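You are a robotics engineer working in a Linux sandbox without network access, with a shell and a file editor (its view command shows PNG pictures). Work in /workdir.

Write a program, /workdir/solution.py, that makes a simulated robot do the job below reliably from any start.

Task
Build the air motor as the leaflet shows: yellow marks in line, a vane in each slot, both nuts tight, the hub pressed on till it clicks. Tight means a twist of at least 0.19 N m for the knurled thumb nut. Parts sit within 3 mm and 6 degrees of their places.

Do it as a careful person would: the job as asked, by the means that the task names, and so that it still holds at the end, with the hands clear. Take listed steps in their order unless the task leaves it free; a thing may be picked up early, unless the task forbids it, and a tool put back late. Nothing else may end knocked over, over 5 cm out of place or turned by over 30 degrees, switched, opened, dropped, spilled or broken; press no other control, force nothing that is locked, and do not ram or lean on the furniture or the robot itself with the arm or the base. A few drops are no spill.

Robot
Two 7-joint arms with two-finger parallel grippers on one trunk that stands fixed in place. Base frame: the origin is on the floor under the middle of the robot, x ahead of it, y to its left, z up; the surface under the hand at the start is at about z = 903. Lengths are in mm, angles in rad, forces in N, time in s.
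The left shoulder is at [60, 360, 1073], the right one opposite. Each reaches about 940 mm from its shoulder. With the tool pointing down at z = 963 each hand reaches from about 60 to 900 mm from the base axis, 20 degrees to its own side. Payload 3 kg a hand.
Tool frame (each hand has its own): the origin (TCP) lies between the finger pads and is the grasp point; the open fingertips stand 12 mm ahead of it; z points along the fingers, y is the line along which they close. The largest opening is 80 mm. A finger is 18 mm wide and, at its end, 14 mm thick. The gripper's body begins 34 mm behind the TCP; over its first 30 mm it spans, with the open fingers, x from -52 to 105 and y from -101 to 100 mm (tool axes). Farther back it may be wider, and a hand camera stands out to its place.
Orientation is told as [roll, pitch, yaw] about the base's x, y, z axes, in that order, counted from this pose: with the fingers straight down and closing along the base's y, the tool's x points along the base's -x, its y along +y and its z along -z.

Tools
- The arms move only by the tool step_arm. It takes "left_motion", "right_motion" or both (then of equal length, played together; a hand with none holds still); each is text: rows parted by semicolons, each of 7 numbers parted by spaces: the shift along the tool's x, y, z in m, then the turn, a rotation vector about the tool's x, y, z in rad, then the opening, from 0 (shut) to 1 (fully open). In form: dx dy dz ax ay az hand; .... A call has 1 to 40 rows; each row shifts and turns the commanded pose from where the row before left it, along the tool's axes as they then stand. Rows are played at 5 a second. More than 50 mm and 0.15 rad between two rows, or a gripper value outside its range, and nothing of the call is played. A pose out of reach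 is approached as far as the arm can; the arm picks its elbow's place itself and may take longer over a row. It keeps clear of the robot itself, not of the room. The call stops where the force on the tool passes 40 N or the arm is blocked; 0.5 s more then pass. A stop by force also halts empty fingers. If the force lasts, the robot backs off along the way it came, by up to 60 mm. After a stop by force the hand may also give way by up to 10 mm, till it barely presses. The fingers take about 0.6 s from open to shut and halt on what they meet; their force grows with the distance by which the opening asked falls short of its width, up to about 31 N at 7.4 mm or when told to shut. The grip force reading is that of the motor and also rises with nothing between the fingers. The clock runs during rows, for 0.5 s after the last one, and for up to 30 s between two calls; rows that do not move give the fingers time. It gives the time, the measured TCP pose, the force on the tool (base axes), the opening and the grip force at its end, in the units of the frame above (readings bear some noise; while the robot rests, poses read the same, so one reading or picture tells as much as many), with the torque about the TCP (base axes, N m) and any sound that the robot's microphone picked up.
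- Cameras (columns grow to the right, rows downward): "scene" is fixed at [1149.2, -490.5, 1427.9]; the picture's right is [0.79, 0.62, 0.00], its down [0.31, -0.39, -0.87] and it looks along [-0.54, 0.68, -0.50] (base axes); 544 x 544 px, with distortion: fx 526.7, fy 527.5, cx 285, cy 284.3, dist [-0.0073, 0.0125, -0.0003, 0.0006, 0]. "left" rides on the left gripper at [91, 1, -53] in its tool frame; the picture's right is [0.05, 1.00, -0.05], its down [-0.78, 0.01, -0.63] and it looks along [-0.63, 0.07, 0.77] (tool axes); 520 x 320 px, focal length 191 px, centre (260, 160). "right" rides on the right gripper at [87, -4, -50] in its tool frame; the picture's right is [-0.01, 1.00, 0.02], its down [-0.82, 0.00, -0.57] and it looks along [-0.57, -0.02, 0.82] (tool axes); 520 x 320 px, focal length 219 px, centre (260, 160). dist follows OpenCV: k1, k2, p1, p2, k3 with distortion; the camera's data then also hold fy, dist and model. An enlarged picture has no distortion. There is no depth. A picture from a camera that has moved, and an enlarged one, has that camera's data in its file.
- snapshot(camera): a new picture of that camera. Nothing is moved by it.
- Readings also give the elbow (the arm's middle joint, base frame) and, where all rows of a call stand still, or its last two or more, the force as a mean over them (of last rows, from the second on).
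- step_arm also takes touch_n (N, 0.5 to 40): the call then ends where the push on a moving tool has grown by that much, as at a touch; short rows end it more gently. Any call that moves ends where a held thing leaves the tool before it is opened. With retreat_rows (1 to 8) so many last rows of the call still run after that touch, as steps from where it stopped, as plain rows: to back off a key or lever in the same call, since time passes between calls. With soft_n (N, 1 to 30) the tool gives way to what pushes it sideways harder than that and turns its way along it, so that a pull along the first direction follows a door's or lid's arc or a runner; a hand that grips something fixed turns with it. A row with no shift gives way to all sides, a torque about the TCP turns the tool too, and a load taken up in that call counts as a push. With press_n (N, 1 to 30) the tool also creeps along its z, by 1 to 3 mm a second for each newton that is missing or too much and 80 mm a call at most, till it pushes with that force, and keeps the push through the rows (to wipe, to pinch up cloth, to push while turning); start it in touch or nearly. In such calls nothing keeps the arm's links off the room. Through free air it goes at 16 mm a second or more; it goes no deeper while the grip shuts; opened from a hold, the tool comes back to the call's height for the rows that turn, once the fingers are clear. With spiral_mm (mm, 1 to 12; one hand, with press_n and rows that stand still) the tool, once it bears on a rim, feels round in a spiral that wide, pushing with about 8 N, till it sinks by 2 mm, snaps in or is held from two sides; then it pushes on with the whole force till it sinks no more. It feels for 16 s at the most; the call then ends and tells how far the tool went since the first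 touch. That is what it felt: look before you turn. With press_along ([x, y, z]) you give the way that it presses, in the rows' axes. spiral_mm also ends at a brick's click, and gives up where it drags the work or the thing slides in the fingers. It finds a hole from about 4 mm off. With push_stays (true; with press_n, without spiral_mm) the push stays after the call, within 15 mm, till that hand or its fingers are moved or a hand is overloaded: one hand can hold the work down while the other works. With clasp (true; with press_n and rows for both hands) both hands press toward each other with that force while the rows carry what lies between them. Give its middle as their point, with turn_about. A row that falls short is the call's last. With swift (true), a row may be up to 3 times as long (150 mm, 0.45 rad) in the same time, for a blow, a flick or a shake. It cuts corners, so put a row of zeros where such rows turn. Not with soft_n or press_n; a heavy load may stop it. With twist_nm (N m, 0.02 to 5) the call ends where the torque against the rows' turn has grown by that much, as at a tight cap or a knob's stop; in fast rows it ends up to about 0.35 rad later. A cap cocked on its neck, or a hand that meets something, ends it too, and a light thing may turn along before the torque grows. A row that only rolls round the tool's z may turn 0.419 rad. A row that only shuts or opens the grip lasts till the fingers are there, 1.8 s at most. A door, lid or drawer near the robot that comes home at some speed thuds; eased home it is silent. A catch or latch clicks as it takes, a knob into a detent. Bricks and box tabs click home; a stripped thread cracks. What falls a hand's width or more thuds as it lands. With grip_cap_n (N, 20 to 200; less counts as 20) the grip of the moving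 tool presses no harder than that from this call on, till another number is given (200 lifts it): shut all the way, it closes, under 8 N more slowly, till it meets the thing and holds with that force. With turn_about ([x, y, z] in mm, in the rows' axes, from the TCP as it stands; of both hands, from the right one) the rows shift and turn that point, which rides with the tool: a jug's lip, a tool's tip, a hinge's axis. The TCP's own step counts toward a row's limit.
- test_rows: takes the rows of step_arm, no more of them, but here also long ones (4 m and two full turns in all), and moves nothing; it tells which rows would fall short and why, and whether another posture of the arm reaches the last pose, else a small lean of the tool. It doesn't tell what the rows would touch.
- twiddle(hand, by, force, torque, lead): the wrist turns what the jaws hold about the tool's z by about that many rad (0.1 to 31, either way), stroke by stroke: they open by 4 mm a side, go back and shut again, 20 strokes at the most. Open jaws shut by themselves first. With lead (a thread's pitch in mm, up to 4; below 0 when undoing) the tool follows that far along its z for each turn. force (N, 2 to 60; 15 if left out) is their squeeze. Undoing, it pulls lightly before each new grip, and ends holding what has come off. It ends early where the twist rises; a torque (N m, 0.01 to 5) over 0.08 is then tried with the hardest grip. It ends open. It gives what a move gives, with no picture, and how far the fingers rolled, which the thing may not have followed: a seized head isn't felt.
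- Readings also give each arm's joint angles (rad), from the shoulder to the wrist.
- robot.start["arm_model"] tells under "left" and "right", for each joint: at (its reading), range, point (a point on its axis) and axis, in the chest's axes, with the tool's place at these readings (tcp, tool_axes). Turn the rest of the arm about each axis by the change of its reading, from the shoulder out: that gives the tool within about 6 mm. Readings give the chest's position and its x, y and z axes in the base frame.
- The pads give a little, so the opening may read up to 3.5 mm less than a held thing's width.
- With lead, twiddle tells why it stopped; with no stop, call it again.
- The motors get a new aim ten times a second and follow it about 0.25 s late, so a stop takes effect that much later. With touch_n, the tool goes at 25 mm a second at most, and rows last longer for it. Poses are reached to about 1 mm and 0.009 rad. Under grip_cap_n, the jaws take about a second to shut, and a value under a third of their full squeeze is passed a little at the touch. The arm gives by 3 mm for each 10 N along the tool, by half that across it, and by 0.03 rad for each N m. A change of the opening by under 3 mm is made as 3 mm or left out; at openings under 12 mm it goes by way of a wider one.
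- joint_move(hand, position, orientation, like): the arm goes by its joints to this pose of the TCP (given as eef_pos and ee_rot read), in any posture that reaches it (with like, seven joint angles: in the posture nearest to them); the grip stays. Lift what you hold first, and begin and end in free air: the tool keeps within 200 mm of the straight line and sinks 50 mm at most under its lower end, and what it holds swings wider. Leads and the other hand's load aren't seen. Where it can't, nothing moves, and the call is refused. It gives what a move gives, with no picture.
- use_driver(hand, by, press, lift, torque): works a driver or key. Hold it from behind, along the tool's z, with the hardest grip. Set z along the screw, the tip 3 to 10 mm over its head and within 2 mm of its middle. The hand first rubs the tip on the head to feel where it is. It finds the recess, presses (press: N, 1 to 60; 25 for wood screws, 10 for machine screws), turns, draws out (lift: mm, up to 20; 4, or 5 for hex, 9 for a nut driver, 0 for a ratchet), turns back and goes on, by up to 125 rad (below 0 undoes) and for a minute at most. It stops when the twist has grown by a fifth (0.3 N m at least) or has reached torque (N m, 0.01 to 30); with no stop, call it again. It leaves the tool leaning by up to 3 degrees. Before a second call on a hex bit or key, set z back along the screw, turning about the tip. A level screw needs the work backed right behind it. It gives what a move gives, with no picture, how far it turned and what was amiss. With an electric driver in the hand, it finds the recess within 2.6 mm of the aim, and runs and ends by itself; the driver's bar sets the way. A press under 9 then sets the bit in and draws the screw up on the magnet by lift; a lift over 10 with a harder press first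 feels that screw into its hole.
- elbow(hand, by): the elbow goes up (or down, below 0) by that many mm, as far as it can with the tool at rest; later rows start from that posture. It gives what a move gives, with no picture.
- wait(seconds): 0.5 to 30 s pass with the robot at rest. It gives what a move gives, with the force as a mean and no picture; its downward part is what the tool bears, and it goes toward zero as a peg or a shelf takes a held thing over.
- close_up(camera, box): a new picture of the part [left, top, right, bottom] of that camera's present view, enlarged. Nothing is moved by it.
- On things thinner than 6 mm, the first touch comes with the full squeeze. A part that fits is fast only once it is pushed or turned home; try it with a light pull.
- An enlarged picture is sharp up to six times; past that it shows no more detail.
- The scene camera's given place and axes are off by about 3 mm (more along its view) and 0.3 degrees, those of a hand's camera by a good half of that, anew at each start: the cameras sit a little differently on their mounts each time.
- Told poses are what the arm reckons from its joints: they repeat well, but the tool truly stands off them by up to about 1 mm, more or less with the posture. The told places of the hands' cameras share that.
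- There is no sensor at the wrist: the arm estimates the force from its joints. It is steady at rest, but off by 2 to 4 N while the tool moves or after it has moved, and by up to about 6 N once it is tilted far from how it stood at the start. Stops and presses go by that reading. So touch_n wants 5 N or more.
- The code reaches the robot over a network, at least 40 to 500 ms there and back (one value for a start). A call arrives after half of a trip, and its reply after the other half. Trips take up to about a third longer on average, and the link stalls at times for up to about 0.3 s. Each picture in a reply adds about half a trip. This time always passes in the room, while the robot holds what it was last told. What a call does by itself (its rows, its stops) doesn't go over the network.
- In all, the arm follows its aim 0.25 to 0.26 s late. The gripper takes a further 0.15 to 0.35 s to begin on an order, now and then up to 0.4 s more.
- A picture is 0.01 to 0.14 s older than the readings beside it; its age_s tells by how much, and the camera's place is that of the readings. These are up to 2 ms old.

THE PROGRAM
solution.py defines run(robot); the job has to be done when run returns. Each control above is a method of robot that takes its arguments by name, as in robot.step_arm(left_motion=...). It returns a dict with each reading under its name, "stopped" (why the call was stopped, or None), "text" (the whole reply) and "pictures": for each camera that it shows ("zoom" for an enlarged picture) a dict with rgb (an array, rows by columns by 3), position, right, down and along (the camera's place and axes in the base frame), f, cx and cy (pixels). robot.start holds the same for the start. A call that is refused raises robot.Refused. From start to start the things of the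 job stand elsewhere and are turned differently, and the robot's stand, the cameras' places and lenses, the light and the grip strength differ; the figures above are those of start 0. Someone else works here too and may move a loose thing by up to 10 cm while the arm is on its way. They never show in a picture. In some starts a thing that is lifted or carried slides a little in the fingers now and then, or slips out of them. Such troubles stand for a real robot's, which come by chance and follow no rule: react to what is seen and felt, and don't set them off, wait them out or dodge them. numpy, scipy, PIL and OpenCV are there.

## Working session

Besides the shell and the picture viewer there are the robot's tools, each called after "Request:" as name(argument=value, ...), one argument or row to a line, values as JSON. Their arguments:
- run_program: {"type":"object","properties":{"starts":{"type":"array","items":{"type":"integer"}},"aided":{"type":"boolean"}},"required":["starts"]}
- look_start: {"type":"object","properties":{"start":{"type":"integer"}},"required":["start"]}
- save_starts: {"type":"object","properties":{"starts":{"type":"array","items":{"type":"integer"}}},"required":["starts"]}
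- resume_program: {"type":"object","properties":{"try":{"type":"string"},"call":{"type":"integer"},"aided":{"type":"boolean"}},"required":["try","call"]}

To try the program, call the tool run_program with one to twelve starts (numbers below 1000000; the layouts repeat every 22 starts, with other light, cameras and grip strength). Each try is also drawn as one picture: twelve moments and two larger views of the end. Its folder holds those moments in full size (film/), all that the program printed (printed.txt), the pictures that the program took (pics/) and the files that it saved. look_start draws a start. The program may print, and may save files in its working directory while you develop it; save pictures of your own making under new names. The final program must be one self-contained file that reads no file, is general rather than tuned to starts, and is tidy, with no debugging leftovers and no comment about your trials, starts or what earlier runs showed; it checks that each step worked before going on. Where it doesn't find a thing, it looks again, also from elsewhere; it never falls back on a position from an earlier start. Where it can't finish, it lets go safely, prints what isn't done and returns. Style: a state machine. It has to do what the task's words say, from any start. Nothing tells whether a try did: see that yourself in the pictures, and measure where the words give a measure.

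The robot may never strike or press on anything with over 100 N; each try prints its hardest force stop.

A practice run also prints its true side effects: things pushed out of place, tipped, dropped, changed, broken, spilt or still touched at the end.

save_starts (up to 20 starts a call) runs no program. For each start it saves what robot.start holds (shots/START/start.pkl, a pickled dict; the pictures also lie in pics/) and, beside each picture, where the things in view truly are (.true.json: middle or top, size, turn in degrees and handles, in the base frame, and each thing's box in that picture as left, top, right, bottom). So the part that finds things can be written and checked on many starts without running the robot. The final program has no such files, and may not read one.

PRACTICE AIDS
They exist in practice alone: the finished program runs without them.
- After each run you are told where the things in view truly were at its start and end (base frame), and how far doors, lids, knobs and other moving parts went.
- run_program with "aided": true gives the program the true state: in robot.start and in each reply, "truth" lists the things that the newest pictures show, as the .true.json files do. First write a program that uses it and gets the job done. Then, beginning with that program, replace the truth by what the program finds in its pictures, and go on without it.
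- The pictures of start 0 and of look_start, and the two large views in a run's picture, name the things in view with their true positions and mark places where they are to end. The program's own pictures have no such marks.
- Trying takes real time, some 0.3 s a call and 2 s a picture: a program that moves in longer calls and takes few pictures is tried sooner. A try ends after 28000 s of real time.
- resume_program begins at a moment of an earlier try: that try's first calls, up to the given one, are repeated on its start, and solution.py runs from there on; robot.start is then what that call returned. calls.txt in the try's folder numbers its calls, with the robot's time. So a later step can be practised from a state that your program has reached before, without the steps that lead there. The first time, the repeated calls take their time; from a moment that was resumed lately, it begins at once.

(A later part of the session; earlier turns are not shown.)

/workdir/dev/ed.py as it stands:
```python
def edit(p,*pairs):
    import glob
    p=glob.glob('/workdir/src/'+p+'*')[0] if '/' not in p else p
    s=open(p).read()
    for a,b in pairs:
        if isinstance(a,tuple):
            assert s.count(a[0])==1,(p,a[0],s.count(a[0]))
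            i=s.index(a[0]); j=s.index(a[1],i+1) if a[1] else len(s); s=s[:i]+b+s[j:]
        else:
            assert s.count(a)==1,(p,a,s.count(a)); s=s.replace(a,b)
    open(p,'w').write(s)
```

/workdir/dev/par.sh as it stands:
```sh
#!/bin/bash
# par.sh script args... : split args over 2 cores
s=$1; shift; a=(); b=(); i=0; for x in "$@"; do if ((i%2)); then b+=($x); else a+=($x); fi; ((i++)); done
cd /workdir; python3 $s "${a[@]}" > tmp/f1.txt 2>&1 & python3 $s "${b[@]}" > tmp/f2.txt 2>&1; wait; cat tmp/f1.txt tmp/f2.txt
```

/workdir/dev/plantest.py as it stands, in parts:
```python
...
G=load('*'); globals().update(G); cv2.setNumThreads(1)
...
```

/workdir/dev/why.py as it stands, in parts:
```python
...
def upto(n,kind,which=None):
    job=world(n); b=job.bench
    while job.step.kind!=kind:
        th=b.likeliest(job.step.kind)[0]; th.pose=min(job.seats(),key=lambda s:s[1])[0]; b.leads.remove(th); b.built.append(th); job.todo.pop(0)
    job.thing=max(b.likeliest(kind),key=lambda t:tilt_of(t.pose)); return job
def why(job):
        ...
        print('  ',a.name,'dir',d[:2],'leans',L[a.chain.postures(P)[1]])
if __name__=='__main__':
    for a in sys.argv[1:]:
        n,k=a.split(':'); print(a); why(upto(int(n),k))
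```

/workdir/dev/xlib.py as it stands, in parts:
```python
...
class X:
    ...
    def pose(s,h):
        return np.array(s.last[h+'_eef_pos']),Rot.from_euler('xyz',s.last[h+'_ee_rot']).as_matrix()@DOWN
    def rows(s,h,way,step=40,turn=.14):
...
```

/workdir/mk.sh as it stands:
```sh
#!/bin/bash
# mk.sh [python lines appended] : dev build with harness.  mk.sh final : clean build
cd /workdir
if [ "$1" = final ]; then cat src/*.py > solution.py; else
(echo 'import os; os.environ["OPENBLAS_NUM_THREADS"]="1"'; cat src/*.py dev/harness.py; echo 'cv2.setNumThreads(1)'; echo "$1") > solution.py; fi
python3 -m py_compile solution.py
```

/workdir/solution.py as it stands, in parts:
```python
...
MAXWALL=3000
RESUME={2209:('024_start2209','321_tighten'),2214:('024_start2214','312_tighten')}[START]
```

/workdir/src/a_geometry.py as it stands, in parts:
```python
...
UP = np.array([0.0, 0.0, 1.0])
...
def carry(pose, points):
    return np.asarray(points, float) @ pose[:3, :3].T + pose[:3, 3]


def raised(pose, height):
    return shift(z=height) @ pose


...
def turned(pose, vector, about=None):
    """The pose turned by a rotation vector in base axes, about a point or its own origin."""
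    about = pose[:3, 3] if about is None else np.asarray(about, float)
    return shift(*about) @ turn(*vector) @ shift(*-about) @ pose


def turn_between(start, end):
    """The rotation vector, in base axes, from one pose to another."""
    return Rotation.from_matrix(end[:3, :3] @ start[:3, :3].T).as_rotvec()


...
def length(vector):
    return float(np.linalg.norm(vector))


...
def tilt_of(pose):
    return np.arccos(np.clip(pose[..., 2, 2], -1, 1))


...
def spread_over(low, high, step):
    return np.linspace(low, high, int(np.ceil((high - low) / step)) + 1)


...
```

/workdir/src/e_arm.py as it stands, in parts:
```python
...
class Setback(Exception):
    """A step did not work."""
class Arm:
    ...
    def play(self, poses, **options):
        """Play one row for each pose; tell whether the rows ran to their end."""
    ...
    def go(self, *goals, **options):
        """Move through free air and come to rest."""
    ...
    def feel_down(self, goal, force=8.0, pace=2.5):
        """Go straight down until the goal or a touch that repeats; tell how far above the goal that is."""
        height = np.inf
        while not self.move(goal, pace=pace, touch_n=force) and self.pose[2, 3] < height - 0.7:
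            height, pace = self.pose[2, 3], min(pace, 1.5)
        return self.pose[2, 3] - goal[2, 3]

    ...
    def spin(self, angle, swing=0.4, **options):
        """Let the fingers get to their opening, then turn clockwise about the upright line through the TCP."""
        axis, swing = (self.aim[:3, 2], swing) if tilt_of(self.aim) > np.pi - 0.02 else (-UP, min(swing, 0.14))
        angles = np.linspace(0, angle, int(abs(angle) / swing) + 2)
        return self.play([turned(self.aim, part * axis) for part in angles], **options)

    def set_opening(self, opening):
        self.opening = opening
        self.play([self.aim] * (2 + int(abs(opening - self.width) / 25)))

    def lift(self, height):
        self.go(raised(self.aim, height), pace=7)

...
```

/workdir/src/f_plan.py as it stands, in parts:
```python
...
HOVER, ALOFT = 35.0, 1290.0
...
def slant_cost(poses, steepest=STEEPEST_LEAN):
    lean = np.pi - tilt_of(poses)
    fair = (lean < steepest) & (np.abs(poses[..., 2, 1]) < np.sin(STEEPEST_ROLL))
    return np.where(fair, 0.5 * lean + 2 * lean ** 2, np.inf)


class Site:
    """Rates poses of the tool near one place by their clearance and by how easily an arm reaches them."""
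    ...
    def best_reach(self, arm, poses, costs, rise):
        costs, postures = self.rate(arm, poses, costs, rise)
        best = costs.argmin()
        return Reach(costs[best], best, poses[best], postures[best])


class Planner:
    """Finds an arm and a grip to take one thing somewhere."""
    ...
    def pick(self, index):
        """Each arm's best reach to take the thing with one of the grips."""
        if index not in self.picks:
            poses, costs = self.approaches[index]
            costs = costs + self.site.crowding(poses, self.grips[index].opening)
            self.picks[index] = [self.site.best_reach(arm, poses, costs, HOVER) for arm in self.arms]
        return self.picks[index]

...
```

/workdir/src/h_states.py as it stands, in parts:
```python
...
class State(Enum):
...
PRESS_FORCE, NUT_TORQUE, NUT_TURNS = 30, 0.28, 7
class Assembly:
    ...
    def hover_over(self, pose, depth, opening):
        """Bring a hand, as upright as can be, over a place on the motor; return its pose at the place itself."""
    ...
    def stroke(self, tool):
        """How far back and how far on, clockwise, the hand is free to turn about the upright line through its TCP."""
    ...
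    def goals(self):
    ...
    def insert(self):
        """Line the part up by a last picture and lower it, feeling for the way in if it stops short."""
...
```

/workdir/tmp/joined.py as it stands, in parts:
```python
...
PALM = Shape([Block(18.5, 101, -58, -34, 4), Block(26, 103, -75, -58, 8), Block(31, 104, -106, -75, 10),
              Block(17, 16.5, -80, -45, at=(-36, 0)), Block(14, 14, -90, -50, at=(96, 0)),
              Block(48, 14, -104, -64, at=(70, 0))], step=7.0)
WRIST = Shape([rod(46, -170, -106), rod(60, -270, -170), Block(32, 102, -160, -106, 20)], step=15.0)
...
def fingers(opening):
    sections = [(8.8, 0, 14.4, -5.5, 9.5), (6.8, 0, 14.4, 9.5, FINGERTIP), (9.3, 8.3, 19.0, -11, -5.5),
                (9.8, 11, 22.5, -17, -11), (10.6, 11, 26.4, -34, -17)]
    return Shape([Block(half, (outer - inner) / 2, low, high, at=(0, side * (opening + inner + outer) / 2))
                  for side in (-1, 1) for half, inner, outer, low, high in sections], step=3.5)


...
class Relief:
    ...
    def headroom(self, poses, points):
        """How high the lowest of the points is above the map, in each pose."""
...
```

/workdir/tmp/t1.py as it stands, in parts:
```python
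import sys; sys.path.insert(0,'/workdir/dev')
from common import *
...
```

View /workdir/runs/025_start2209/film.png

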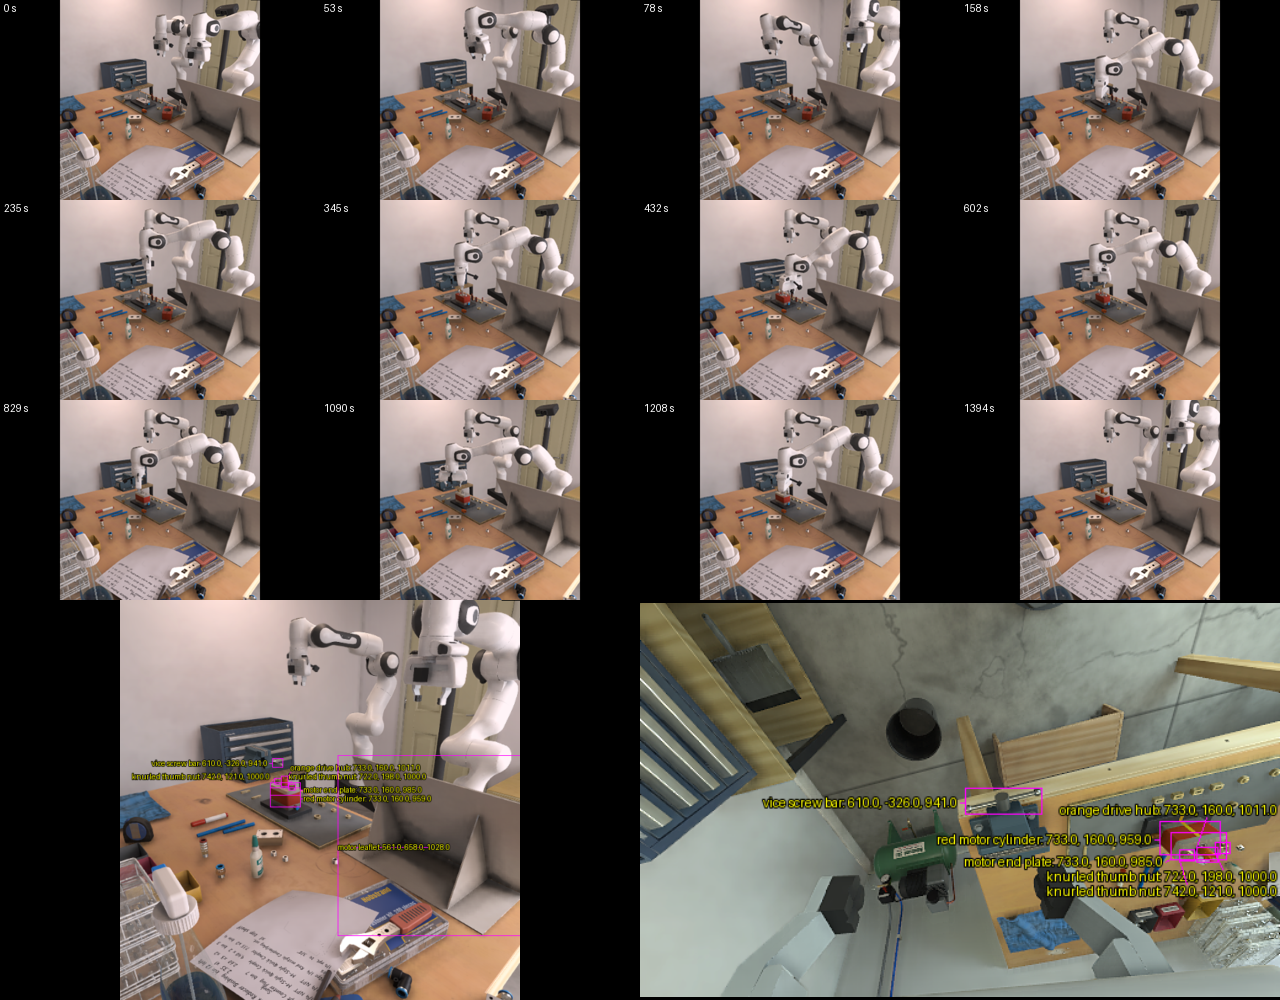

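```bash
cd /workdir && grep -E "^  #(39[4-9]|4[01][0-9]|52[0-9]|53[0-9]|54[0-4]|57[6-9]|58[0-9]|59[01]) " runs/025_start2209/log.txt | cut -c1-175; cat runs/025_start2209/printed.txt | tail -5
```

```text
  #395 916s step l 14r {'touch_n': 8.0} p[ 742.4  121.3 1006.6] F[0.3 1.4 0.6] T[-0.23  0.09  0.12] w28.3 g0 q[ 0.51  1.34 -2.56] 
  #396 918s step l 7r  p[ 742.8  121.9 1006.8] F[-0.7  1.1  0.8] T[-0.14 -0.21 -0.02] w28.3 g0 q[ 0.14  1.36 -0.38] 
  #397 919s step l 2r  p[ 742.8  121.5 1006.8] F[-0.8  0.8  0.8] T[-0.19 -0.18 -0.01] w28.3 g0 q[ 0.14  1.36 -0.38] 
  #398 923s step l 7r {'twist_nm': 0.28} p[ 741.8  121.  1006.6] F[-1.7  0.7  0.8] T[-0.18  0.04  0.09] w22.1 g28 q[ 0.17  1.36 -0.53] 
  #399 925s step l 8r {'twist_nm': 0.42} p[ 742.3  120.8 1006.8] F[-1.1  1.   1.1] T[-0.2  -0.07  0.2 ] w22.4 g28 q[ 0.59  1.34 -3.03] 
  #400 928s step l 9r  p[ 742.6  121.5 1007.4] F[-1.3  0.2 -0.4] T[-0.24 -0.07  0.1 ] w28.0 g0 q[ 0.14  1.35 -0.37] 
  #401 929s step l 2r  p[ 742.5  121.5 1007.2] F[-1.2  0.3 -0.2] T[-0.26  0.01  0.1 ] w28.0 g0 q[ 0.14  1.35 -0.38] 
  #402 932s step l 7r {'twist_nm': 0.28} p[ 742.2  121.  1007.2] F[-1.5 -0.5  0.9] T[-0.15 -0.01 -0.02] w22.1 g28 q[ 0.17  1.35 -0.53] 
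  #403 934s step l 8r {'twist_nm': 0.42} p[ 742.5  121.9 1007.2] F[-0.5  1.   1. ] T[-0.27 -0.29  0.1 ] w22.1 g28 q[ 0.4   1.35 -1.93] stopped in row 7 (left hand): the torque
  #404 936s step l 6r  p[ 742.3  122.1 1007.2] F[-1.4  1.3  1.6] T[-0.22  0.01  0.05] w28.0 g0 q[ 0.14  1.36 -0.37] 
  #405 938s step l 2r  p[ 741.8  120.9 1007.3] F[-1.4  1.5  1.3] T[-0.2  -0.05  0.09] w28.0 g0 q[ 0.14  1.36 -0.38] 
  #406 940s step l 7r {'twist_nm': 0.28} p[ 742.1  120.9 1007.6] F[-1.2  0.5  3. ] T[-0.13 -0.04  0.27] w21.8 g28 q[ 0.17  1.36 -0.53] 
  #407 943s step l 8r {'twist_nm': 0.42} p[ 742.4  120.9 1007.6] F[0.6 2.9 3.9] T[-0.01  0.07  0.21] w22.1 g28 q[ 0.59  1.35 -3.03] 
  #408 946s step l 9r  p[ 742.2  120.8 1006.9] F[-0.8 -0.5  1.6] T[ 0.03 -0.18 -0.01] w28.0 g0 q[ 0.14  1.36 -0.37] 
  #409 948s step l 2r  p[ 742.1  120.8 1006.8] F[-0.4 -0.8  2. ] T[ 0.13 -0.06 -0.05] w28.0 g0 q[ 0.14  1.36 -0.38] 
  #410 951s step l 7r {'twist_nm': 0.28} p[ 742.2  120.6 1006.1] F[-2.2 -2.4  0.8] T[ 0.03 -0.05  0.09] w22.1 g28 q[ 0.17  1.35 -0.54] 
  #411 954s step l 8r {'twist_nm': 0.42} p[ 742.5  120.9 1006.4] F[ 0.4  0.5 -0.2] T[-0.08  0.   -0.05] w22.4 g28 q[ 0.59  1.34 -3.03] 
  #412 957s step l 8r  p[ 742.6  120.8 1007.2] F[-1.2  1.  -0.1] T[-0.18  0.06 -0.1 ] w28.3 g0 q[ 0.14  1.35 -0.37] 
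  #413 958s step l 2r  p[ 742.5  120.7 1007.1] F[-1.4  1.  -0.2] T[-0.13  0.03 -0.12] w28.3 g0 q[ 0.14  1.35 -0.37] 
  #414 960s step l 7r {'twist_nm': 0.28} p[ 742.4  120.6 1007.1] F[-0.9  0.8 -0.6] T[-0.01  0.02 -0.03] w22.4 g27 q[ 0.15  1.35 -0.42] stopped in row 4 (left hand): the torque
  #415 962s step l 2r  p[ 742.5  120.8 1007. ] F[-0.6  0.2 -0.4] T[ 0.17  0.09 -0.03] w28.6 g0 q[ 0.14  1.35 -0.38] 
  #416 963s step l 2r  p[ 742.4  120.7 1007.1] F[-0.7  0.1 -0.3] T[ 0.16  0.07 -0.03] w28.6 g0 q[ 0.14  1.35 -0.38] 
  #417 965s step l 7r {'twist_nm': 0.28} p[ 742.4  120.6 1007. ] F[-1.4  0.8  0.1] T[-0.03 -0.11 -0.07] w22.4 g28 q[ 0.15  1.35 -0.43] stopped in row 4 (left hand): the torque
  #418 967s step l 2r  p[ 742.4  120.6 1007. ] F[-1.1  0.5 -0.5] T[ 0.01 -0.18  0.03] w28.6 g0 q[ 0.15  1.35 -0.43] 
  #419 969s step l 8r  p[ 742.3  120.8 1052.4] F[-0.1 -0.4  1.9] T[-0.08  0.2   0.  ] w28.6 g0 q[ 0.16  1.28 -0.44] 
  #520 1220s step l 9r {'twist_nm': 0.42} p[ 722.   198.7 1006.1] F[-4.8  0.3  1.5] T[-0.04 -0.12  0.15] w22.1 g28 q[ 0.41  1.58 -3.15] 
  #521 1223s step l 9r  p[ 722.2  199.5 1006.4] F[-1.3 -0.1  0.7] T[ 0.05 -0.13 -0.03] w28.0 g0 q[-0.02  1.59 -0.27] 
  #522 1224s step l 2r  p[ 722.1  198.6 1006.7] F[-1.3 -0.5  0.8] T[-0.03 -0.03 -0.11] w28.0 g0 q[-0.02  1.59 -0.28] 
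  #523 1227s step l 7r {'twist_nm': 0.28} p[ 722.   198.5 1006.7] F[-1.1  0.   0.8] T[-0.1  -0.04  0.05] w22.4 g28 q[ 0.01  1.59 -0.44] 
  #524 1229s step l 9r {'twist_nm': 0.42} p[ 721.8  198.6 1006.2] F[-0.9  1.   1.5] T[-0.07 -0.11 -0.05] w22.4 g28 q[ 0.41  1.58 -3.15] 
  #525 1232s step l 9r  p[ 722.   198.6 1006.6] F[-0.8  0.2  1.4] T[-0.03 -0.05 -0.12] w28.3 g0 q[-0.02  1.59 -0.27] 
  #526 1233s step l 2r  p[ 722.1  198.6 1006.5] F[-0.8  0.3  1.3] T[-0.05 -0.11 -0.15] w28.3 g0 q[-0.02  1.59 -0.28] 
  #527 1236s step l 7r {'twist_nm': 0.28} p[ 722.   198.5 1006.5] F[ 0.  -0.1  0.9] T[0.04 0.   0.04] w22.4 g28 q[ 0.01  1.59 -0.44] 
  #528 1239s step l 9r {'twist_nm': 0.42} p[ 722.1  198.3 1006. ] F[-3.5  1.4 -0.4] T[-0.11 -0.01  0.  ] w22.4 g28 q[ 0.41  1.58 -3.15] 
  #529 1242s step l 9r  p[ 722.3  198.2 1006.8] F[-1.1  1.3  0.2] T[-0.01 -0.14 -0.03] w28.3 g0 q[-0.02  1.59 -0.27] 
  #530 1243s step l 2r  p[ 722.3  198.5 1006.4] F[-1.   1.4  0.4] T[-0.01 -0.03 -0.01] w28.3 g0 q[-0.02  1.59 -0.28] 
  #531 1246s step l 7r {'twist_nm': 0.28} p[ 722.2  198.3 1006.3] F[0.2 1.3 0.5] T[0.   0.03 0.04] w22.1 g28 q[ 0.01  1.59 -0.44] 
  #532 1248s step l 9r {'twist_nm': 0.42} p[ 721.6  198.6 1006. ] F[-3.3  0.8  0.5] T[-0.09 -0.08  0.07] w22.1 g28 q[ 0.41  1.59 -3.15] 
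  #533 1251s step l 9r  p[ 722.5  198.4 1006.9] F[-1.3  0.4  1. ] T[-0.07 -0.13  0.05] w28.0 g0 q[-0.02  1.59 -0.27] 
  #534 1252s step l 2r  p[ 722.6  198.5 1007. ] F[-1.6  0.5  1.2] T[-0.09 -0.17 -0.03] w28.0 g0 q[-0.01  1.59 -0.28] 
  #535 1255s step l 7r {'twist_nm': 0.28} p[ 722.5  198.4 1007. ] F[-1.   0.5 -0.2] T[-0.23 -0.04 -0.06] w22.1 g28 q[ 0.01  1.59 -0.43] 
  #536 1258s step l 9r {'twist_nm': 0.42} p[ 722.9  198.3 1007.1] F[ 0.6  1.5 -0.5] T[-0.27  0.01 -0.1 ] w22.1 g28 q[ 0.41  1.58 -3.15] 
  #537 1260s step l 9r  p[ 722.8  198.1 1007.1] F[-0.5  0.6  0.1] T[-0.19 -0.11 -0.13] w28.0 g0 q[-0.02  1.58 -0.27] 
  #538 1262s step l 2r  p[ 722.8  198.2 1006.7] F[-0.4  1.   0. ] T[-0.21 -0.02 -0.08] w28.0 g0 q[-0.02  1.58 -0.27] 
  #539 1264s step l 7r {'twist_nm': 0.28} p[ 722.7  198.1 1006.7] F[-0.7  0.7  0.7] T[-0.26  0.16  0.01] w22.4 g29 q[-0.    1.58 -0.36] stopped in row 5 (left hand): the torqu
  #540 1266s step l 2r  p[ 722.8  198.3 1006.7] F[-0.2  0.3  1.2] T[ 0.03 -0.01  0.07] w28.3 g0 q[-0.02  1.58 -0.28] 
  #541 1267s step l 2r  p[ 722.8  198.3 1006.7] F[-0.2  0.2  1.2] T[0.04 0.02 0.06] w28.3 g0 q[-0.01  1.58 -0.28] 
  #542 1268s step l 7r {'twist_nm': 0.28} p[ 722.7  198.1 1006.7] F[-1.   0.5  1.6] T[-0.09 -0.03  0.01] w22.4 g28 q[-0.01  1.58 -0.31] stopped in row 4 (left hand): the torqu
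  #543 1270s step l 2r  p[ 722.7  198.1 1006.7] F[-0.4  0.5  1.2] T[-0.03 -0.03  0.05] w28.3 g0 q[-0.01  1.58 -0.31] 
  #544 1272s step l 8r  p[ 722.6  198.2 1052.3] F[-1.2 -0.4  0.5] T[-0.19 -0.08 -0.01] w28.3 g0 q[-0.01  1.52 -0.31] 
  #577 1344s step l 3r  p[ 733.3  161.7 1036.5] F[-0.2  0.9  0.2] T[-0.14  0.03  0.04] w21.0 g28 q[-0.    1.43 -1.77] 
  #578 1347s step l 9r {'touch_n': 8.0} p[ 733.1  161.3 1020.9] F[-2.5  1.4  0.2] T[-0.24 -0.24  0.15] w21.0 g28 q[ 0.    1.46 -1.77] stopped in row 9 (left hand): touch
  #579 1349s step l 4r {'touch_n': 8.0} p[ 733.1  161.3 1020.8] F[-1.8  1.4  0.2] T[-0.24 -0.21  0.19] w21.0 g28 q[ 0.    1.46 -1.77] stopped in row 4 (left hand): touch
  #580 1353s step l 30r {'touch_n': 30} p[ 733.4  161.7 1020.3] F[-3.4 -0.1  2.3] T[-0.26 -0.12  0.18] w21.0 g28 q[ 0.01  1.46 -1.77] stopped in row 20 (left hand): touch
  #581 1355s step l 2r  p[ 733.8  162.7 1019.4] F[-1.5  0.6 -0.1] T[-0.21 -0.06  0.18] w29.1 g0 q[ 0.01  1.46 -1.77] 
  #582 1357s step l 8r  p[ 733.9  162.7 1065.2] F[-0.8  1.1  0.8] T[-0.14 -0.09 -0.01] w29.1 g0 q[ 0.01  1.39 -1.76] 
  #583 1361s step l 15r  p[ 712.1   67.6 1127.5] F[0.3 0.4 0. ] T[-0.13 -0.05 -0.01] w79.8 g0 q[ 0.16  1.14 -2.42] 
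  #585 1364s step l 9r  p[ 655.   196.4 1132.8] F[0.  1.4 0.1] T[-0.18 -0.07 -0.03] w79.8 g0 q[ 0.1   1.68 -2.33] 
  #587 1368s step l 7r  p[ 733.1  159.6 1072.5] F[-0.7  0.2  1.2] T[ 0.02 -0.09  0.05] w0.0 g21 q[ 0.1   1.37 -2.23] 
  #589 1371s step l 12r {'touch_n': 8.0} p[ 732.8  160.3 1039.1] F[-3.1 -0.5  4.3] T[ 0.07 -0.03  0.06] w0.0 g21 q[ 0.11  1.44 -2.22] 
  #590 1376s step l 25r {'touch_n': 31} p[ 733.2  159.4 1038. ] F[ 0.3 -0.6  4. ] T[ 0.12 -0.11 -0.17] w0.0 g21 q[ 0.07  1.44 -2.23] heard: snap / stopped in row 22 (left hand
  #591 1379s step l 8r  p[ 732.7  159.6 1082.1] F[-1.2 -0.3  1.2] T[ 0.06 -0.05 -0.16] w0.0 g21 q[ 0.07  1.36 -2.23] 
todo 0 calls 596 cpu 39 MB 255
```

```bash
cd /workdir
cat > tmp/x.py <<'EOF'
MAXWALL=1500
RESUME=('024_start2209','321_tighten')
def experiment(self):
    nut = self.thing
    loose = round(2 * nut.shape.blocks[0].radius + 5.3)
    tool = self.hover_over(raised(nut.pose, nut.shape.height), 0, loose)
    arm = self.arm
    arm.feel_down(tool)
    back, on = self.stroke(tool)
    print('stroke',back,on, list(arm.reply.keys()))
    def tr():
        L=[t for t in arm.reply['truth'] if 'nut' in t['name']] if isinstance(arm.reply['truth'],list) else arm.reply['truth']
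        return L
    print(tr())
    def tz(): return arm.reply['left_ft_torque'][2]
    def y():
        try:
            t=min(tr(),key=lambda t:length(np.array(t['middle'])-nut.middle)); return [v for k,v in t.items() if 'turn' in k],t['middle'][2]
        except Exception as e: return repr(e)
    middle = turned(tool, -(back + on) / 2 * UP)
    for k in range(21):
        arm.opening = loose
        arm.spin(turn_between(middle, arm.aim)[2] - (on - back) / 2)
        arm.go(turned(tool, -back * UP))
        arm.opening = 0
        o=[y(),tz()]
        if k>11:
            arm.spin(0.17,0.03); o+=['slow',y(),tz()]
            arm.set_opening(loose); o+=['open',y(),tz()]
            arm.opening=0
            arm.spin(on-back-0.17)
        else: arm.spin(on-back)
        o+=['fast',y(),tz()]
        arm.set_opening(loose); o+=['open',y(),tz()]
        print('EXP',k,*o)
EOF
./mk.sh "$(cat tmp/x.py)"
```

```text
(no output)
```

Request:
resume_program(
  try="024_start2209",
  call=321,
  aided=true,
)

```text
start 2209: the program ran to its end; ended at 956 s after 105 calls; force stops 0; side effects: the hand isn't clear of wv nut1; picture: runs/026_start2209/film.png
truly, at the start (base frame, mm): ball bearing middle [592.0, 258.0, 918.0], turned -75.0 degrees; ball bearing middle [575.0, 325.0, 918.0], turned -75.0 degrees; slotted rotor middle [563.0, 372.0, 946.0], turned 171.0 degrees; red motor cylinder middle [664.0, 392.0, 927.0], turned -126.0 degrees; rotor vane middle [592.0, 190.0, 926.0], turned 88.0 degrees; rotor vane middle [629.0, 164.0, 926.0], turned 115.0 degrees; rotor vane middle [640.0, 122.0, 926.0], turned 122.0 degrees; rotor vane middle [628.0, 84.0, 926.0], turned 104.0 degrees; motor end plate middle [792.0, 1.0, 920.0], turned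 68.0 degrees; knurled thumb nut middle [843.0, 58.0, 915.0], turned 14.0 degrees; knurled thumb nut middle [652.0, -121.0, 915.0], turned -74.0 degrees; orange drive hub middle [772.0, 287.0, 918.0], turned -37.0 degrees; motor leaflet middle [561.0, 658.0, 1028.0], turned -78.0 degrees; vice screw bar middle [610.0, -326.0, 941.0], turned to 0.0 degrees (shut 0.0, open 200.0); vice jaw middle [682.0, -308.0, 964.0], slid to 0.0 (shut 0.0, open 80.0); motor kit board middle [702.0, 152.0, 906.0], turned -75.0 degrees
truly, at the end (base frame, mm): ball bearing middle [732.0, 159.0, 988.0], turned -52.0 degrees; slotted rotor middle [732.0, 159.0, 971.0], turned -75.0 degrees; red motor cylinder middle [732.0, 160.0, 959.0], turned -76.0 degrees; motor end plate middle [732.0, 160.0, 985.0], turned 104.0 degrees; knurled thumb nut middle [843.0, 58.0, 915.0], turned 14.0 degrees; knurled thumb nut middle [742.0, 121.0, 1000.0], turned 131.0 degrees; orange drive hub middle [775.0, 288.0, 918.0], turned 20.0 degrees; air motor base middle [732.0, 160.0, 956.0], turned -76.0 degrees; motor kit board middle [703.0, 152.0, 906.0], turned -75.0 degrees; short air tube middle [916.0, 223.0, 901.0], turned 99.0 degrees; long air tube middle [964.0, 198.0, 901.0], turned 104.0 degrees; open-ended two-port block middle [855.0, 339.0, 908.0], turned -25.0 degrees; marker pen middle [988.0, 122.0, 903.0], turned 14.0 degrees; pipe plug middle [871.0, 418.0, 900.0], turned 10.0 degrees; pipe plug middle [852.0, 457.0, 900.0], turned -21.0 degrees; spare quick coupler middle [1039.0, 339.0, 920.0], turned -7.0 degrees
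truly, parts that move: vice screw bar turns from 0 (shut) to 200 (open) degrees: 0 at the start, 0 to 0 on the way, 0 at the end; vice jaw slides from 0 (shut) to 80 (open) mm: 0 at the start, 0 to 0 on the way, 0 at the end
todo 3 calls 426 cpu 2 MB 106
```

```bash
cd /workdir; grep -v "^  #" runs/026_start2209/log.txt | cut -c1-600; grep heard runs/026_start2209/log.txt | cut -c1-200
```

```text
  fit001 sight_motor ['plate'] sup 0.92 d[ 0.29 -0.06 -0.01] r[ 0.   -0.    0.04] at[732.08 159.77 984.72] tilt 0.0
  left experiment -0.3
stroke -1.5 1.5 ['stopped', 'text', 'time_s', 'left_eef_pos', 'left_ee_rot', 'left_contact_force', 'left_ft_torque', 'left_gripper_width', 'left_grip_force', 'left_joint angles', 'left_elbow', 'right_eef_pos', 'right_ee_rot', 'right_contact_force', 'right_ft_torque', 'right_gripper_width', 'right_grip_force', 'right_joint angles', 'right_elbow', "left joints allow a turn about the tool's z of", 'chest position', 'chest axes', 'truth', 'pictures']
[{'name': 'knurled thumb nut', 'centre': [843.0, 58.0, 915.0], 'size': [23.0, 23.0, 16.0], 'yaw': 14.0, 'tilt': 0, 'foot_top_z': [907.0, 923.0]}, {'name': 'knurled thumb nut', 'centre': [741.0, 121.0, 1006.0], 'size': [23.0, 23.0, 16.0], 'yaw': 10.0, 'tilt': 0, 'foot_top_z': [998.0, 1014.0]}]
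EXP 0 KeyError('middle') 0.17 fast KeyError('middle') 0.11 open KeyError('middle') 0.12
EXP 1 KeyError('middle') 0.06 fast KeyError('middle') -0.06 open KeyError('middle') -0.04
EXP 2 KeyError('middle') 0.05 fast KeyError('middle') -0.08 open KeyError('middle') -0.04
EXP 3 KeyError('middle') 0.19 fast KeyError('middle') -0.11 open KeyError('middle') -0.03
EXP 4 KeyError('middle') -0.1 fast KeyError('middle') -0.16 open KeyError('middle') -0.13
EXP 5 KeyError('middle') 0.03 fast KeyError('middle') 0.23 open KeyError('middle') 0.12
EXP 6 KeyError('middle') 0.08 fast KeyError('middle') 0.11 open KeyError('middle') 0.12
EXP 7 KeyError('middle') -0.01 fast KeyError('middle') 0.18 open KeyError('middle') 0.19
EXP 8 KeyError('middle') -0.15 fast KeyError('middle') 0.01 open KeyError('middle') -0.09
EXP 9 KeyError('middle') 0.16 fast KeyError('middle') 0.08 open KeyError('middle') 0.05
EXP 10 KeyError('middle') 0.01 fast KeyError('middle') 0.09 open KeyError('middle') 0.03
EXP 11 KeyError('middle') 0.01 fast KeyError('middle') 0.12 open KeyError('middle') 0.15
EXP 12 KeyError('middle') -0.11 slow KeyError('middle') -0.03 open KeyError('middle') -0.03 fast KeyError('middle') 0.11 open KeyError('middle') 0.12
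EXP 13 KeyError('middle') 0.09 slow KeyError('middle') -0.16 open KeyError('middle') -0.13 fast KeyError('middle') -0.04 open KeyError('middle') 0.01
EXP 14 KeyError('middle') -0.11 slow KeyError('middle') 0.23 open KeyError('middle') 0.1 fast KeyError('middle') 0.03 open KeyError('middle') 0.06
EXP 15 KeyError('middle') 0.05 slow KeyError('middle') 0.19 open KeyError('middle') 0.02 fast KeyError('middle') 0.07 open KeyError('middle') 0.04
EXP 16 KeyError('middle') -0.04 slow KeyError('middle') 0.14 open KeyError('middle') -0.02 fast KeyError('middle') -0.08 open KeyError('middle') -0.04
EXP 17 KeyError('middle') -0.13 slow KeyError('middle') 0.28 open KeyError('middle') 0.08 fast KeyError('middle') 0.04 open KeyError('middle') 0.0
EXP 18 KeyError('middle') 0.0 slow KeyError('middle') 0.2 open KeyError('middle') -0.01 fast KeyError('middle') -0.19 open KeyError('middle') -0.21
EXP 19 KeyError('middle') -0.02 slow KeyError('middle') 0.25 open KeyError('middle') -0.02 fast KeyError('middle') 0.13 open KeyError('middle') 0.01
EXP 20 KeyError('middle') -0.08 slow KeyError('middle') 0.21 open KeyError('middle') -0.08 fast KeyError('middle') 0.02 open KeyError('middle') -0.11
```

```bash
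cd /workdir && cat > tmp/x.py <<'EOF'
MAXWALL=1500
RESUME=('024_start2209','321_tighten')
def experiment(self):
    nut = self.thing
    loose = round(2 * nut.shape.blocks[0].radius + 5.3)
    tool = self.hover_over(raised(nut.pose, nut.shape.height), 0, loose)
    arm = self.arm
    arm.feel_down(tool)
    back, on = self.stroke(tool)
    def tz(): return arm.reply['left_ft_torque'][2]
    def y():
        t=min([t for t in arm.reply['truth'] if 'nut' in t['name']],key=lambda t:length(np.array(t['centre'])-nut.middle)); return t['yaw']
    middle = turned(tool, -(back + on) / 2 * UP)
    def home():
        arm.opening = loose
        arm.spin(turn_between(middle, arm.aim)[2] - (on - back) / 2)
        arm.go(turned(tool, -back * UP))
        arm.opening = 0
    for k in range(12):
        home(); a=y(); arm.spin(on-back); print('EXP',k,a,y(),(a-y())%360)
    home(); seated=0; at=0
    for k in range(40):
        if at>2.3: home(); at=0
        arm.opening=0
        a,t0=y(),tz(); d=0.12 if seated else 0.6
        ok=arm.spin(d,0.03 if seated else 0.05,**({'twist_nm':[.2,.3,.4,.5][seated%4]} if seated>4 else {})); at+=d
        b,t1=y(),tz(); st=arm.reply['stopped']
        arm.set_opening(loose)
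        print('SLOW',k,d,'seated',seated,'yaw',a,b,y(),'Tz',t0,t1,tz(),'res %.2f'%(t1-tz()),st and st[:18])
        seated+=seated>0 or (a-b)%360<0.5*np.degrees(d)
        if seated>12: break
    for k in range(2):
        home(); a=y(); arm.spin(1.5); b=y(); arm.set_opening(loose); print('FAST',a,b,y())
    arm.lift(40)
EOF
./mk.sh "$(cat tmp/x.py)"; (dev/par.sh dev/plantest.py 3 4 5 13 15 16 19 21 > tmp/pt.txt 2>&1 &)
```

```text
(no output)
```

Request:
resume_program(
  try="024_start2209",
  call=321,
  aided=true,
)

```text
start 2209: the program ran to its end; ended at 966 s after 102 calls; force stops 0; side effects: none; picture: runs/027_start2209/film.png
truly, at the start (base frame, mm): ball bearing middle [592.0, 258.0, 918.0], turned -75.0 degrees; ball bearing middle [575.0, 325.0, 918.0], turned -75.0 degrees; slotted rotor middle [563.0, 372.0, 946.0], turned 171.0 degrees; red motor cylinder middle [664.0, 392.0, 927.0], turned -126.0 degrees; rotor vane middle [592.0, 190.0, 926.0], turned 88.0 degrees; rotor vane middle [629.0, 164.0, 926.0], turned 115.0 degrees; rotor vane middle [640.0, 122.0, 926.0], turned 122.0 degrees; rotor vane middle [628.0, 84.0, 926.0], turned 104.0 degrees; motor end plate middle [792.0, 1.0, 920.0], turned 68.0 degrees; knurled thumb nut middle [843.0, 58.0, 915.0], turned 14.0 degrees; knurled thumb nut middle [652.0, -121.0, 915.0], turned -74.0 degrees; orange drive hub middle [772.0, 287.0, 918.0], turned -37.0 degrees; motor leaflet middle [561.0, 658.0, 1028.0], turned -78.0 degrees; vice screw bar middle [610.0, -326.0, 941.0], turned to 0.0 degrees (shut 0.0, open 200.0); vice jaw middle [682.0, -308.0, 964.0], slid to 0.0 (shut 0.0, open 80.0); motor kit board middle [702.0, 152.0, 906.0], turned -75.0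 degrees
truly, at the end (base frame, mm): ball bearing middle [732.0, 159.0, 988.0], turned -52.0 degrees; slotted rotor middle [732.0, 160.0, 971.0], turned -75.0 degrees; red motor cylinder middle [732.0, 160.0, 959.0], turned -75.0 degrees; motor end plate middle [732.0, 160.0, 985.0], turned 105.0 degrees; knurled thumb nut middle [843.0, 58.0, 915.0], turned 14.0 degrees; knurled thumb nut middle [742.0, 121.0, 1000.0], turned 133.0 degrees; orange drive hub middle [775.0, 288.0, 918.0], turned 20.0 degrees; air motor base middle [732.0, 160.0, 956.0], turned -75.0 degrees; motor kit board middle [703.0, 152.0, 906.0], turned -75.0 degrees; short air tube middle [916.0, 223.0, 901.0], turned 99.0 degrees; long air tube middle [964.0, 198.0, 901.0], turned 104.0 degrees; open-ended two-port block middle [855.0, 339.0, 908.0], turned -25.0 degrees; marker pen middle [988.0, 122.0, 903.0], turned 14.0 degrees; pipe plug middle [871.0, 418.0, 900.0], turned 10.0 degrees; pipe plug middle [852.0, 457.0, 900.0], turned -21.0 degrees; spare quick coupler middle [1039.0, 339.0, 920.0], turned -7.0 degrees
truly, parts that move: vice screw bar turns from 0 (shut) to 200 (open) degrees: 0 at the start, 0 to 0 on the way, 0 at the end; vice jaw slides from 0 (shut) to 80 (open) mm: 0 at the start, 0 to 0 on the way, 0 at the end
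todo 3 calls 423 cpu 2 MB 106
```

```bash
cd /workdir; grep -v "^  #" runs/027_start2209/log.txt | cut -c1-600; grep heard runs/027_start2209/log.txt | cut -c1-200; cat tmp/pt.txt
```

```text
  fit001 sight_motor ['plate'] sup 0.93 d[ 0.33 -0.13  0.02] r[0.   0.   0.04] at[732.12 159.7  984.75] tilt 0.0
  left experiment -0.0
EXP 0 10.0 -162.0 172.0
EXP 1 -162.0 25.0 173.0
EXP 2 25.0 -148.0 173.0
EXP 3 -148.0 40.0 172.0
EXP 4 40.0 -129.0 169.0
EXP 5 -129.0 57.0 174.0
EXP 6 57.0 -116.0 173.0
EXP 7 -115.0 73.0 172.0
EXP 8 72.0 -99.0 171.0
EXP 9 -99.0 89.0 172.0
EXP 10 89.0 -83.0 172.0
EXP 11 -83.0 104.0 173.0
SLOW 0 0.6 seated 0 yaw 105.0 70.0 70.0 Tz 0.0 -0.07 -0.06 res -0.01 None
SLOW 1 0.6 seated 0 yaw 70.0 36.0 36.0 Tz -0.06 0.04 0.09 res -0.05 None
SLOW 2 0.6 seated 0 yaw 36.0 2.0 2.0 Tz 0.09 -0.08 -0.07 res -0.01 None
SLOW 3 0.6 seated 0 yaw 2.0 -32.0 -32.0 Tz -0.07 0.02 0.08 res -0.06 None
SLOW 4 0.6 seated 0 yaw -32.0 -67.0 -67.0 Tz 0.03 0.04 0.08 res -0.04 None
SLOW 5 0.6 seated 0 yaw -67.0 -101.0 -101.0 Tz 0.08 0.01 0.05 res -0.04 None
SLOW 6 0.6 seated 0 yaw -101.0 -135.0 -135.0 Tz 0.05 -0.12 -0.09 res -0.03 None
SLOW 7 0.6 seated 0 yaw -135.0 -170.0 -170.0 Tz -0.09 0.06 0.05 res 0.01 None
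SLOW 8 0.6 seated 0 yaw -170.0 157.0 157.0 Tz -0.14 -0.1 -0.1 res 0.00 None
SLOW 9 0.6 seated 0 yaw 157.0 137.0 137.0 Tz -0.1 0.14 -0.06 res 0.20 None
SLOW 10 0.6 seated 0 yaw 137.0 137.0 137.0 Tz -0.06 0.28 0.14 res 0.14 None
SLOW 11 0.12 seated 1 yaw 137.0 136.0 136.0 Tz 0.14 0.09 0.02 res 0.07 None
SLOW 12 0.12 seated 2 yaw 136.0 136.0 136.0 Tz 0.02 0.13 0.13 res 0.00 None
SLOW 13 0.12 seated 3 yaw 136.0 136.0 136.0 Tz 0.13 0.28 0.03 res 0.25 None
SLOW 14 0.12 seated 4 yaw 136.0 136.0 136.0 Tz 0.03 0.23 0.0 res 0.23 None
SLOW 15 0.12 seated 5 yaw 136.0 135.0 136.0 Tz 0.0 0.14 0.22 res -0.08 stopped in row 4 (
SLOW 16 0.12 seated 6 yaw 136.0 135.0 135.0 Tz -0.13 0.21 -0.07 res 0.28 None
SLOW 17 0.12 seated 7 yaw 135.0 134.0 134.0 Tz -0.07 0.11 -0.11 res 0.22 None
SLOW 18 0.12 seated 8 yaw 134.0 134.0 134.0 Tz -0.11 0.0 0.08 res -0.08 stopped in row 4 (
SLOW 19 0.12 seated 9 yaw 134.0 134.0 134.0 Tz 0.08 0.3 0.2 res 0.10 None
SLOW 20 0.12 seated 10 yaw 134.0 134.0 134.0 Tz 0.2 -0.06 0.01 res -0.07 None
SLOW 21 0.12 seated 11 yaw 134.0 134.0 134.0 Tz 0.01 0.36 0.07 res 0.29 None
SLOW 22 0.12 seated 12 yaw 134.0 134.0 134.0 Tz 0.07 0.01 -0.01 res 0.02 stopped in row 3 (
FAST 134.0 133.0 133.0
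FAST 133.0 133.0 133.0
3 cyl:l4.5/30(w30s0)>l0.6/0 van:l2.2/16 pla:NONE hub:l11.3/31(w21s30)>l0.1/0 14s
5 cyl:r6.9/34(w32s0)>r0.3/0 van:r3.2/23 van:r2.0/16 nut:r3.3/33 hub:r6.3/14>r0.1/0 12s
15 cyl:r2.5/22 van:r2.4/16 hub:r12.1/17(w21s30)>r0.1/0 9s
19 van:l2.4/11 hub:NONE 12s
4 cyl:l3.0/19>r0.1/0>l4.0/19 van:r2.6/17 van:r1.7/16 van:r1.7/16 nut:l3.1/36>r0.2/0 hub:r3.6/25>l1.5/15 20s
13 bea:l0.1/0>l0.1/0>l0.1/0>l0.1/0 cyl:l3.5/15(w30s0)>r0.1/0>l2.2/22 van:l3.4/16 van:l3.3/16 van:l4.8/22 van:l3.5/16 pla:r1.1/8>l1.6/22 hub:l5.8/13>l0.5/7 42s
16 rot:NONE hub:NONE 16s
21 van:l2.0/16 nut:r2.3/14 hub:r7.1/1(w29s15)>r0.7/18 16s
```

```bash
cd /workdir
cat > tmp/e.py <<'EOF'
import sys; sys.path.insert(0,'/workdir/dev')
from ed import edit
edit('e_',(('''    def spin(self''','''    def set_opening'''),'''    def spin(self, angle, creep=0.0):
        """Let the fingers get to their opening, then turn clockwise about the TCP by an angle, and slowly on by creep."""
        axis, swing = (self.aim[:3, 2], 0.4) if tilt_of(self.aim) > np.pi - 0.02 else (-UP, 0.14)
        angles = np.r_[np.sign(angle) * spread_over(0, abs(angle), swing), angle + spread_over(0, creep, 0.03)]
        if not self.play([turned(self.aim, part * axis) for part in angles]):
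            raise Setback(f"the {self.name} hand was {self.reply['stopped']}")

'''),
('''        self.width = reply[f"{self.name}_gripper_width"]
''','''        self.width, self.twist = reply[f"{self.name}_gripper_width"], reply[f"{self.name}_ft_torque"][2]
'''))
edit('h_',('PRESS_FORCE, NUT_TORQUE, NUT_TURNS = 30, 0.28, 7','PRESS_FORCE, NUT_TORQUE, NUT_TURNS, CREEP = 33, 0.2, 7.5, 0.2'),
(('''        """Run the nut down its stud''','''        loose ='''),'''        """Run the nut down its stud stroke by stroke, till it has twice been felt to withstand the full twist."""
        nut, twists = self.thing, [0.0]
'''),
(('''        middle = turned(tool, -(back''','''        arm.lift(HOVER + 10)
        return State.CHECK

    def check'''),'''        sweep_angle = on - back - CREEP
        arm.spin(back)
        for _ in range(int(2 * np.pi * NUT_TURNS / (on - back)) + 10):
            arm.opening = 0
            arm.spin(sweep_angle, CREEP)
            borne = arm.twist
            arm.set_opening(loose)
            twists = sorted([*twists, borne - arm.twist])
            self.finished = twists[-2] >= NUT_TORQUE
            if self.finished:
                break
            sweep_angle *= twists[-1] < 0.75 * NUT_TORQUE
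            arm.spin(-sweep_angle - CREEP)
'''),
('thing.merit = 0.5 * min(merit, thing.merit)','thing.merit = (0.25 + merit) * min(merit, thing.merit)'))
EOF
python3 tmp/e.py; cat >> dev/why.py <<'EOF'
EOF
python3 - <<'EOF'
import sys; sys.path.insert(0,'/workdir/dev')
from ed import edit
edit('/workdir/dev/why.py',('''if __name__''','''def whyplace(job):
    b,thing=job.bench,job.thing; G=job.goals(); pl=Planner(b,job.arms,thing); site=Site(b,G.poses[0,:3,3],thing); rows=[]
    print('  seat',G.poses[0,:3,3],[round(length((G.poses[0,:3,3]-a.chain.shoulder)[:2])) for a in job.arms])
    for i,g in enumerate(pl.grips):
        P=G.poses@g.pose; P=P[np.isfinite(slant_cost(P,G.steepest))]
        if not len(P) or g.skew: continue
        sh={"fingers":fingers(g.release),"palm":PALM,"wrist":WRIST}
        H=np.array([rel.headroom(P,sh[part].skin)-below for part,rel,below,cost in site.tests[:4]]).T
        lack=np.maximum(-H,0).sum(1)
        for a,pk in zip(job.arms,pl.pick(i)):
            r=site.best_reach(a,P,np.where(lack<25,lack,np.inf),G.rise)
            if np.isfinite(r.cost): rows.append((r.cost+20*np.isinf(pk.cost),f"{a.name[0]} place lack {r.cost:.1f} {H[r.index].round(1)} pick {pk.cost:.1f} d{g.depth} at{carry(g.pose,(0,0,g.depth)).round()} z{r.pose[:3,2]} x{r.pose[:3,0]}"))
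    rows.sort()
    for r in rows[:3]+[r for r in rows if 'inf' in r[1]][:2]: print('  ',r[1])
if __name__'''),("why(upto(int(n),k))","j=upto(int(n),k); why(j); os.environ.get('PLACE') and whyplace(j)"))
EOF
PLACE=1 dev/par.sh dev/why.py 13:bearing 3:plate
```

```text
13:bearing
  bearing [677.   143.   914.76] axis [0. 0. 1.] x [ 0.16 -0.99  0.  ] dist [654, 796]
   l lack 0.0 wr/palm/fing/clut[78.4 14.6  9.9 31.9] w26 d10.0 at[-2.  0.  6.] skew30 roll0 z[-0.13  0.02 -0.99] x[-0.97  0.19  0.13]
   l lack 0.0 wr/palm/fing/clut[78.4 14.6  9.9 31.9] w26 d10.0 at[-2.  0.  6.] skew0 roll0 z[-0.13  0.02 -0.99] x[-0.97  0.19  0.13]
   l lack 0.0 wr/palm/fing/clut[77.9 14.2  9.3 31.3] w26 d10.0 at[0. 0. 6.] skew0 roll0 z[-0.13  0.02 -0.99] x[-0.97  0.19  0.13]
   l lack 0.0 wr/palm/fing/clut[77.9 14.2  9.3 31.3] w26 d10.0 at[0. 0. 6.] skew30 roll0 z[-0.13  0.02 -0.99] x[-0.97  0.19  0.13]
   left dir [ 0.94 -0.33] leans [ 0  5 10 15 20 25 30 35 40 45]
   right dir [0.77 0.63] leans [ 0  5 10 15 20 25 30 35 40 45 50 55 60]
  seat [799.45  36.57 932.  ] [807, 839]
   l place lack 0.1 [44.1 -0.   2.2 27.2] pick 0.1 d10.0 at[-2.  0.  6.] z[ 0.04 -0.12 -0.99] x[-0.32  0.94 -0.13]
   l place lack 1.1 [42.5 -0.9  2.2 27.2] pick 0.1 d10.0 at[2. 0. 6.] z[ 0.04 -0.12 -0.99] x[-0.32  0.94 -0.13]
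   l place lack 1.6 [43.6 -1.5  1.6 26.6] pick 0.1 d10.0 at[0. 0. 6.] z[ 0.04 -0.12 -0.99] x[-0.32  0.94 -0.13]
3:plate
  plate [852.   -40.   921.38] axis [0. 0. 1.] x [-0.19  0.98  0.  ] dist [887, 855]
   l lack 13.0 wr/palm/fing/clut[-12.5  10.7   2.2  27.2] w53 d8.5 at[0. 0. 7.] skew0 roll8 z[ 0.27 -0.66 -0.7 ] x[ 0.13 -0.69  0.71]
   l lack 14.7 wr/palm/fing/clut[-14.3   8.9  -0.1  22.2] w53 d6.0 at[11.  0.  7.] skew0 roll8 z[ 0.27 -0.66 -0.7 ] x[ 0.13 -0.69  0.71]
   l lack 21.9 wr/palm/fing/clut[-21.5  10.7   1.7  22.5] w53 d8.5 at[11.  0.  7.] skew0 roll8 z[ 0.27 -0.66 -0.7 ] x[ 0.13 -0.69  0.71]
   left dir [ 0.89 -0.45] leans [30 35 40 45 50 55 60 65 70]
   right dir [0.93 0.37] leans [20 25 30 35 40 45 50 55 60 65]
  seat [787.99 147.91 975.64] [758, 888]
   l place lack 0.1 [91.8 21.9 60.1 32.6] pick inf d8.5 at[-11.   0.   7.] z[ 0.  0. -1.] x[-0.2   0.98  0.  ]
   l place lack 0.1 [89.3 19.4 57.6 30.1] pick inf d6.0 at[-11.   0.   7.] z[ 0.  0. -1.] x[-0.2   0.98  0.  ]
   l place lack 0.1 [91.8 21.9 60.1 32.6] pick inf d8.5 at[0. 0. 7.] z[ 0.  0. -1.] x[-0.2   0.98  0.  ]
   l place lack 0.1 [91.8 21.9 60.1 32.6] pick inf d8.5 at[-11.   0.   7.] z[ 0.  0. -1.] x[-0.2   0.98  0.  ]
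   l place lack 0.1 [89.3 19.4 57.6 30.1] pick inf d6.0 at[-11.   0.   7.] z[ 0.  0. -1.] x[-0.2   0.98  0.  ]
```

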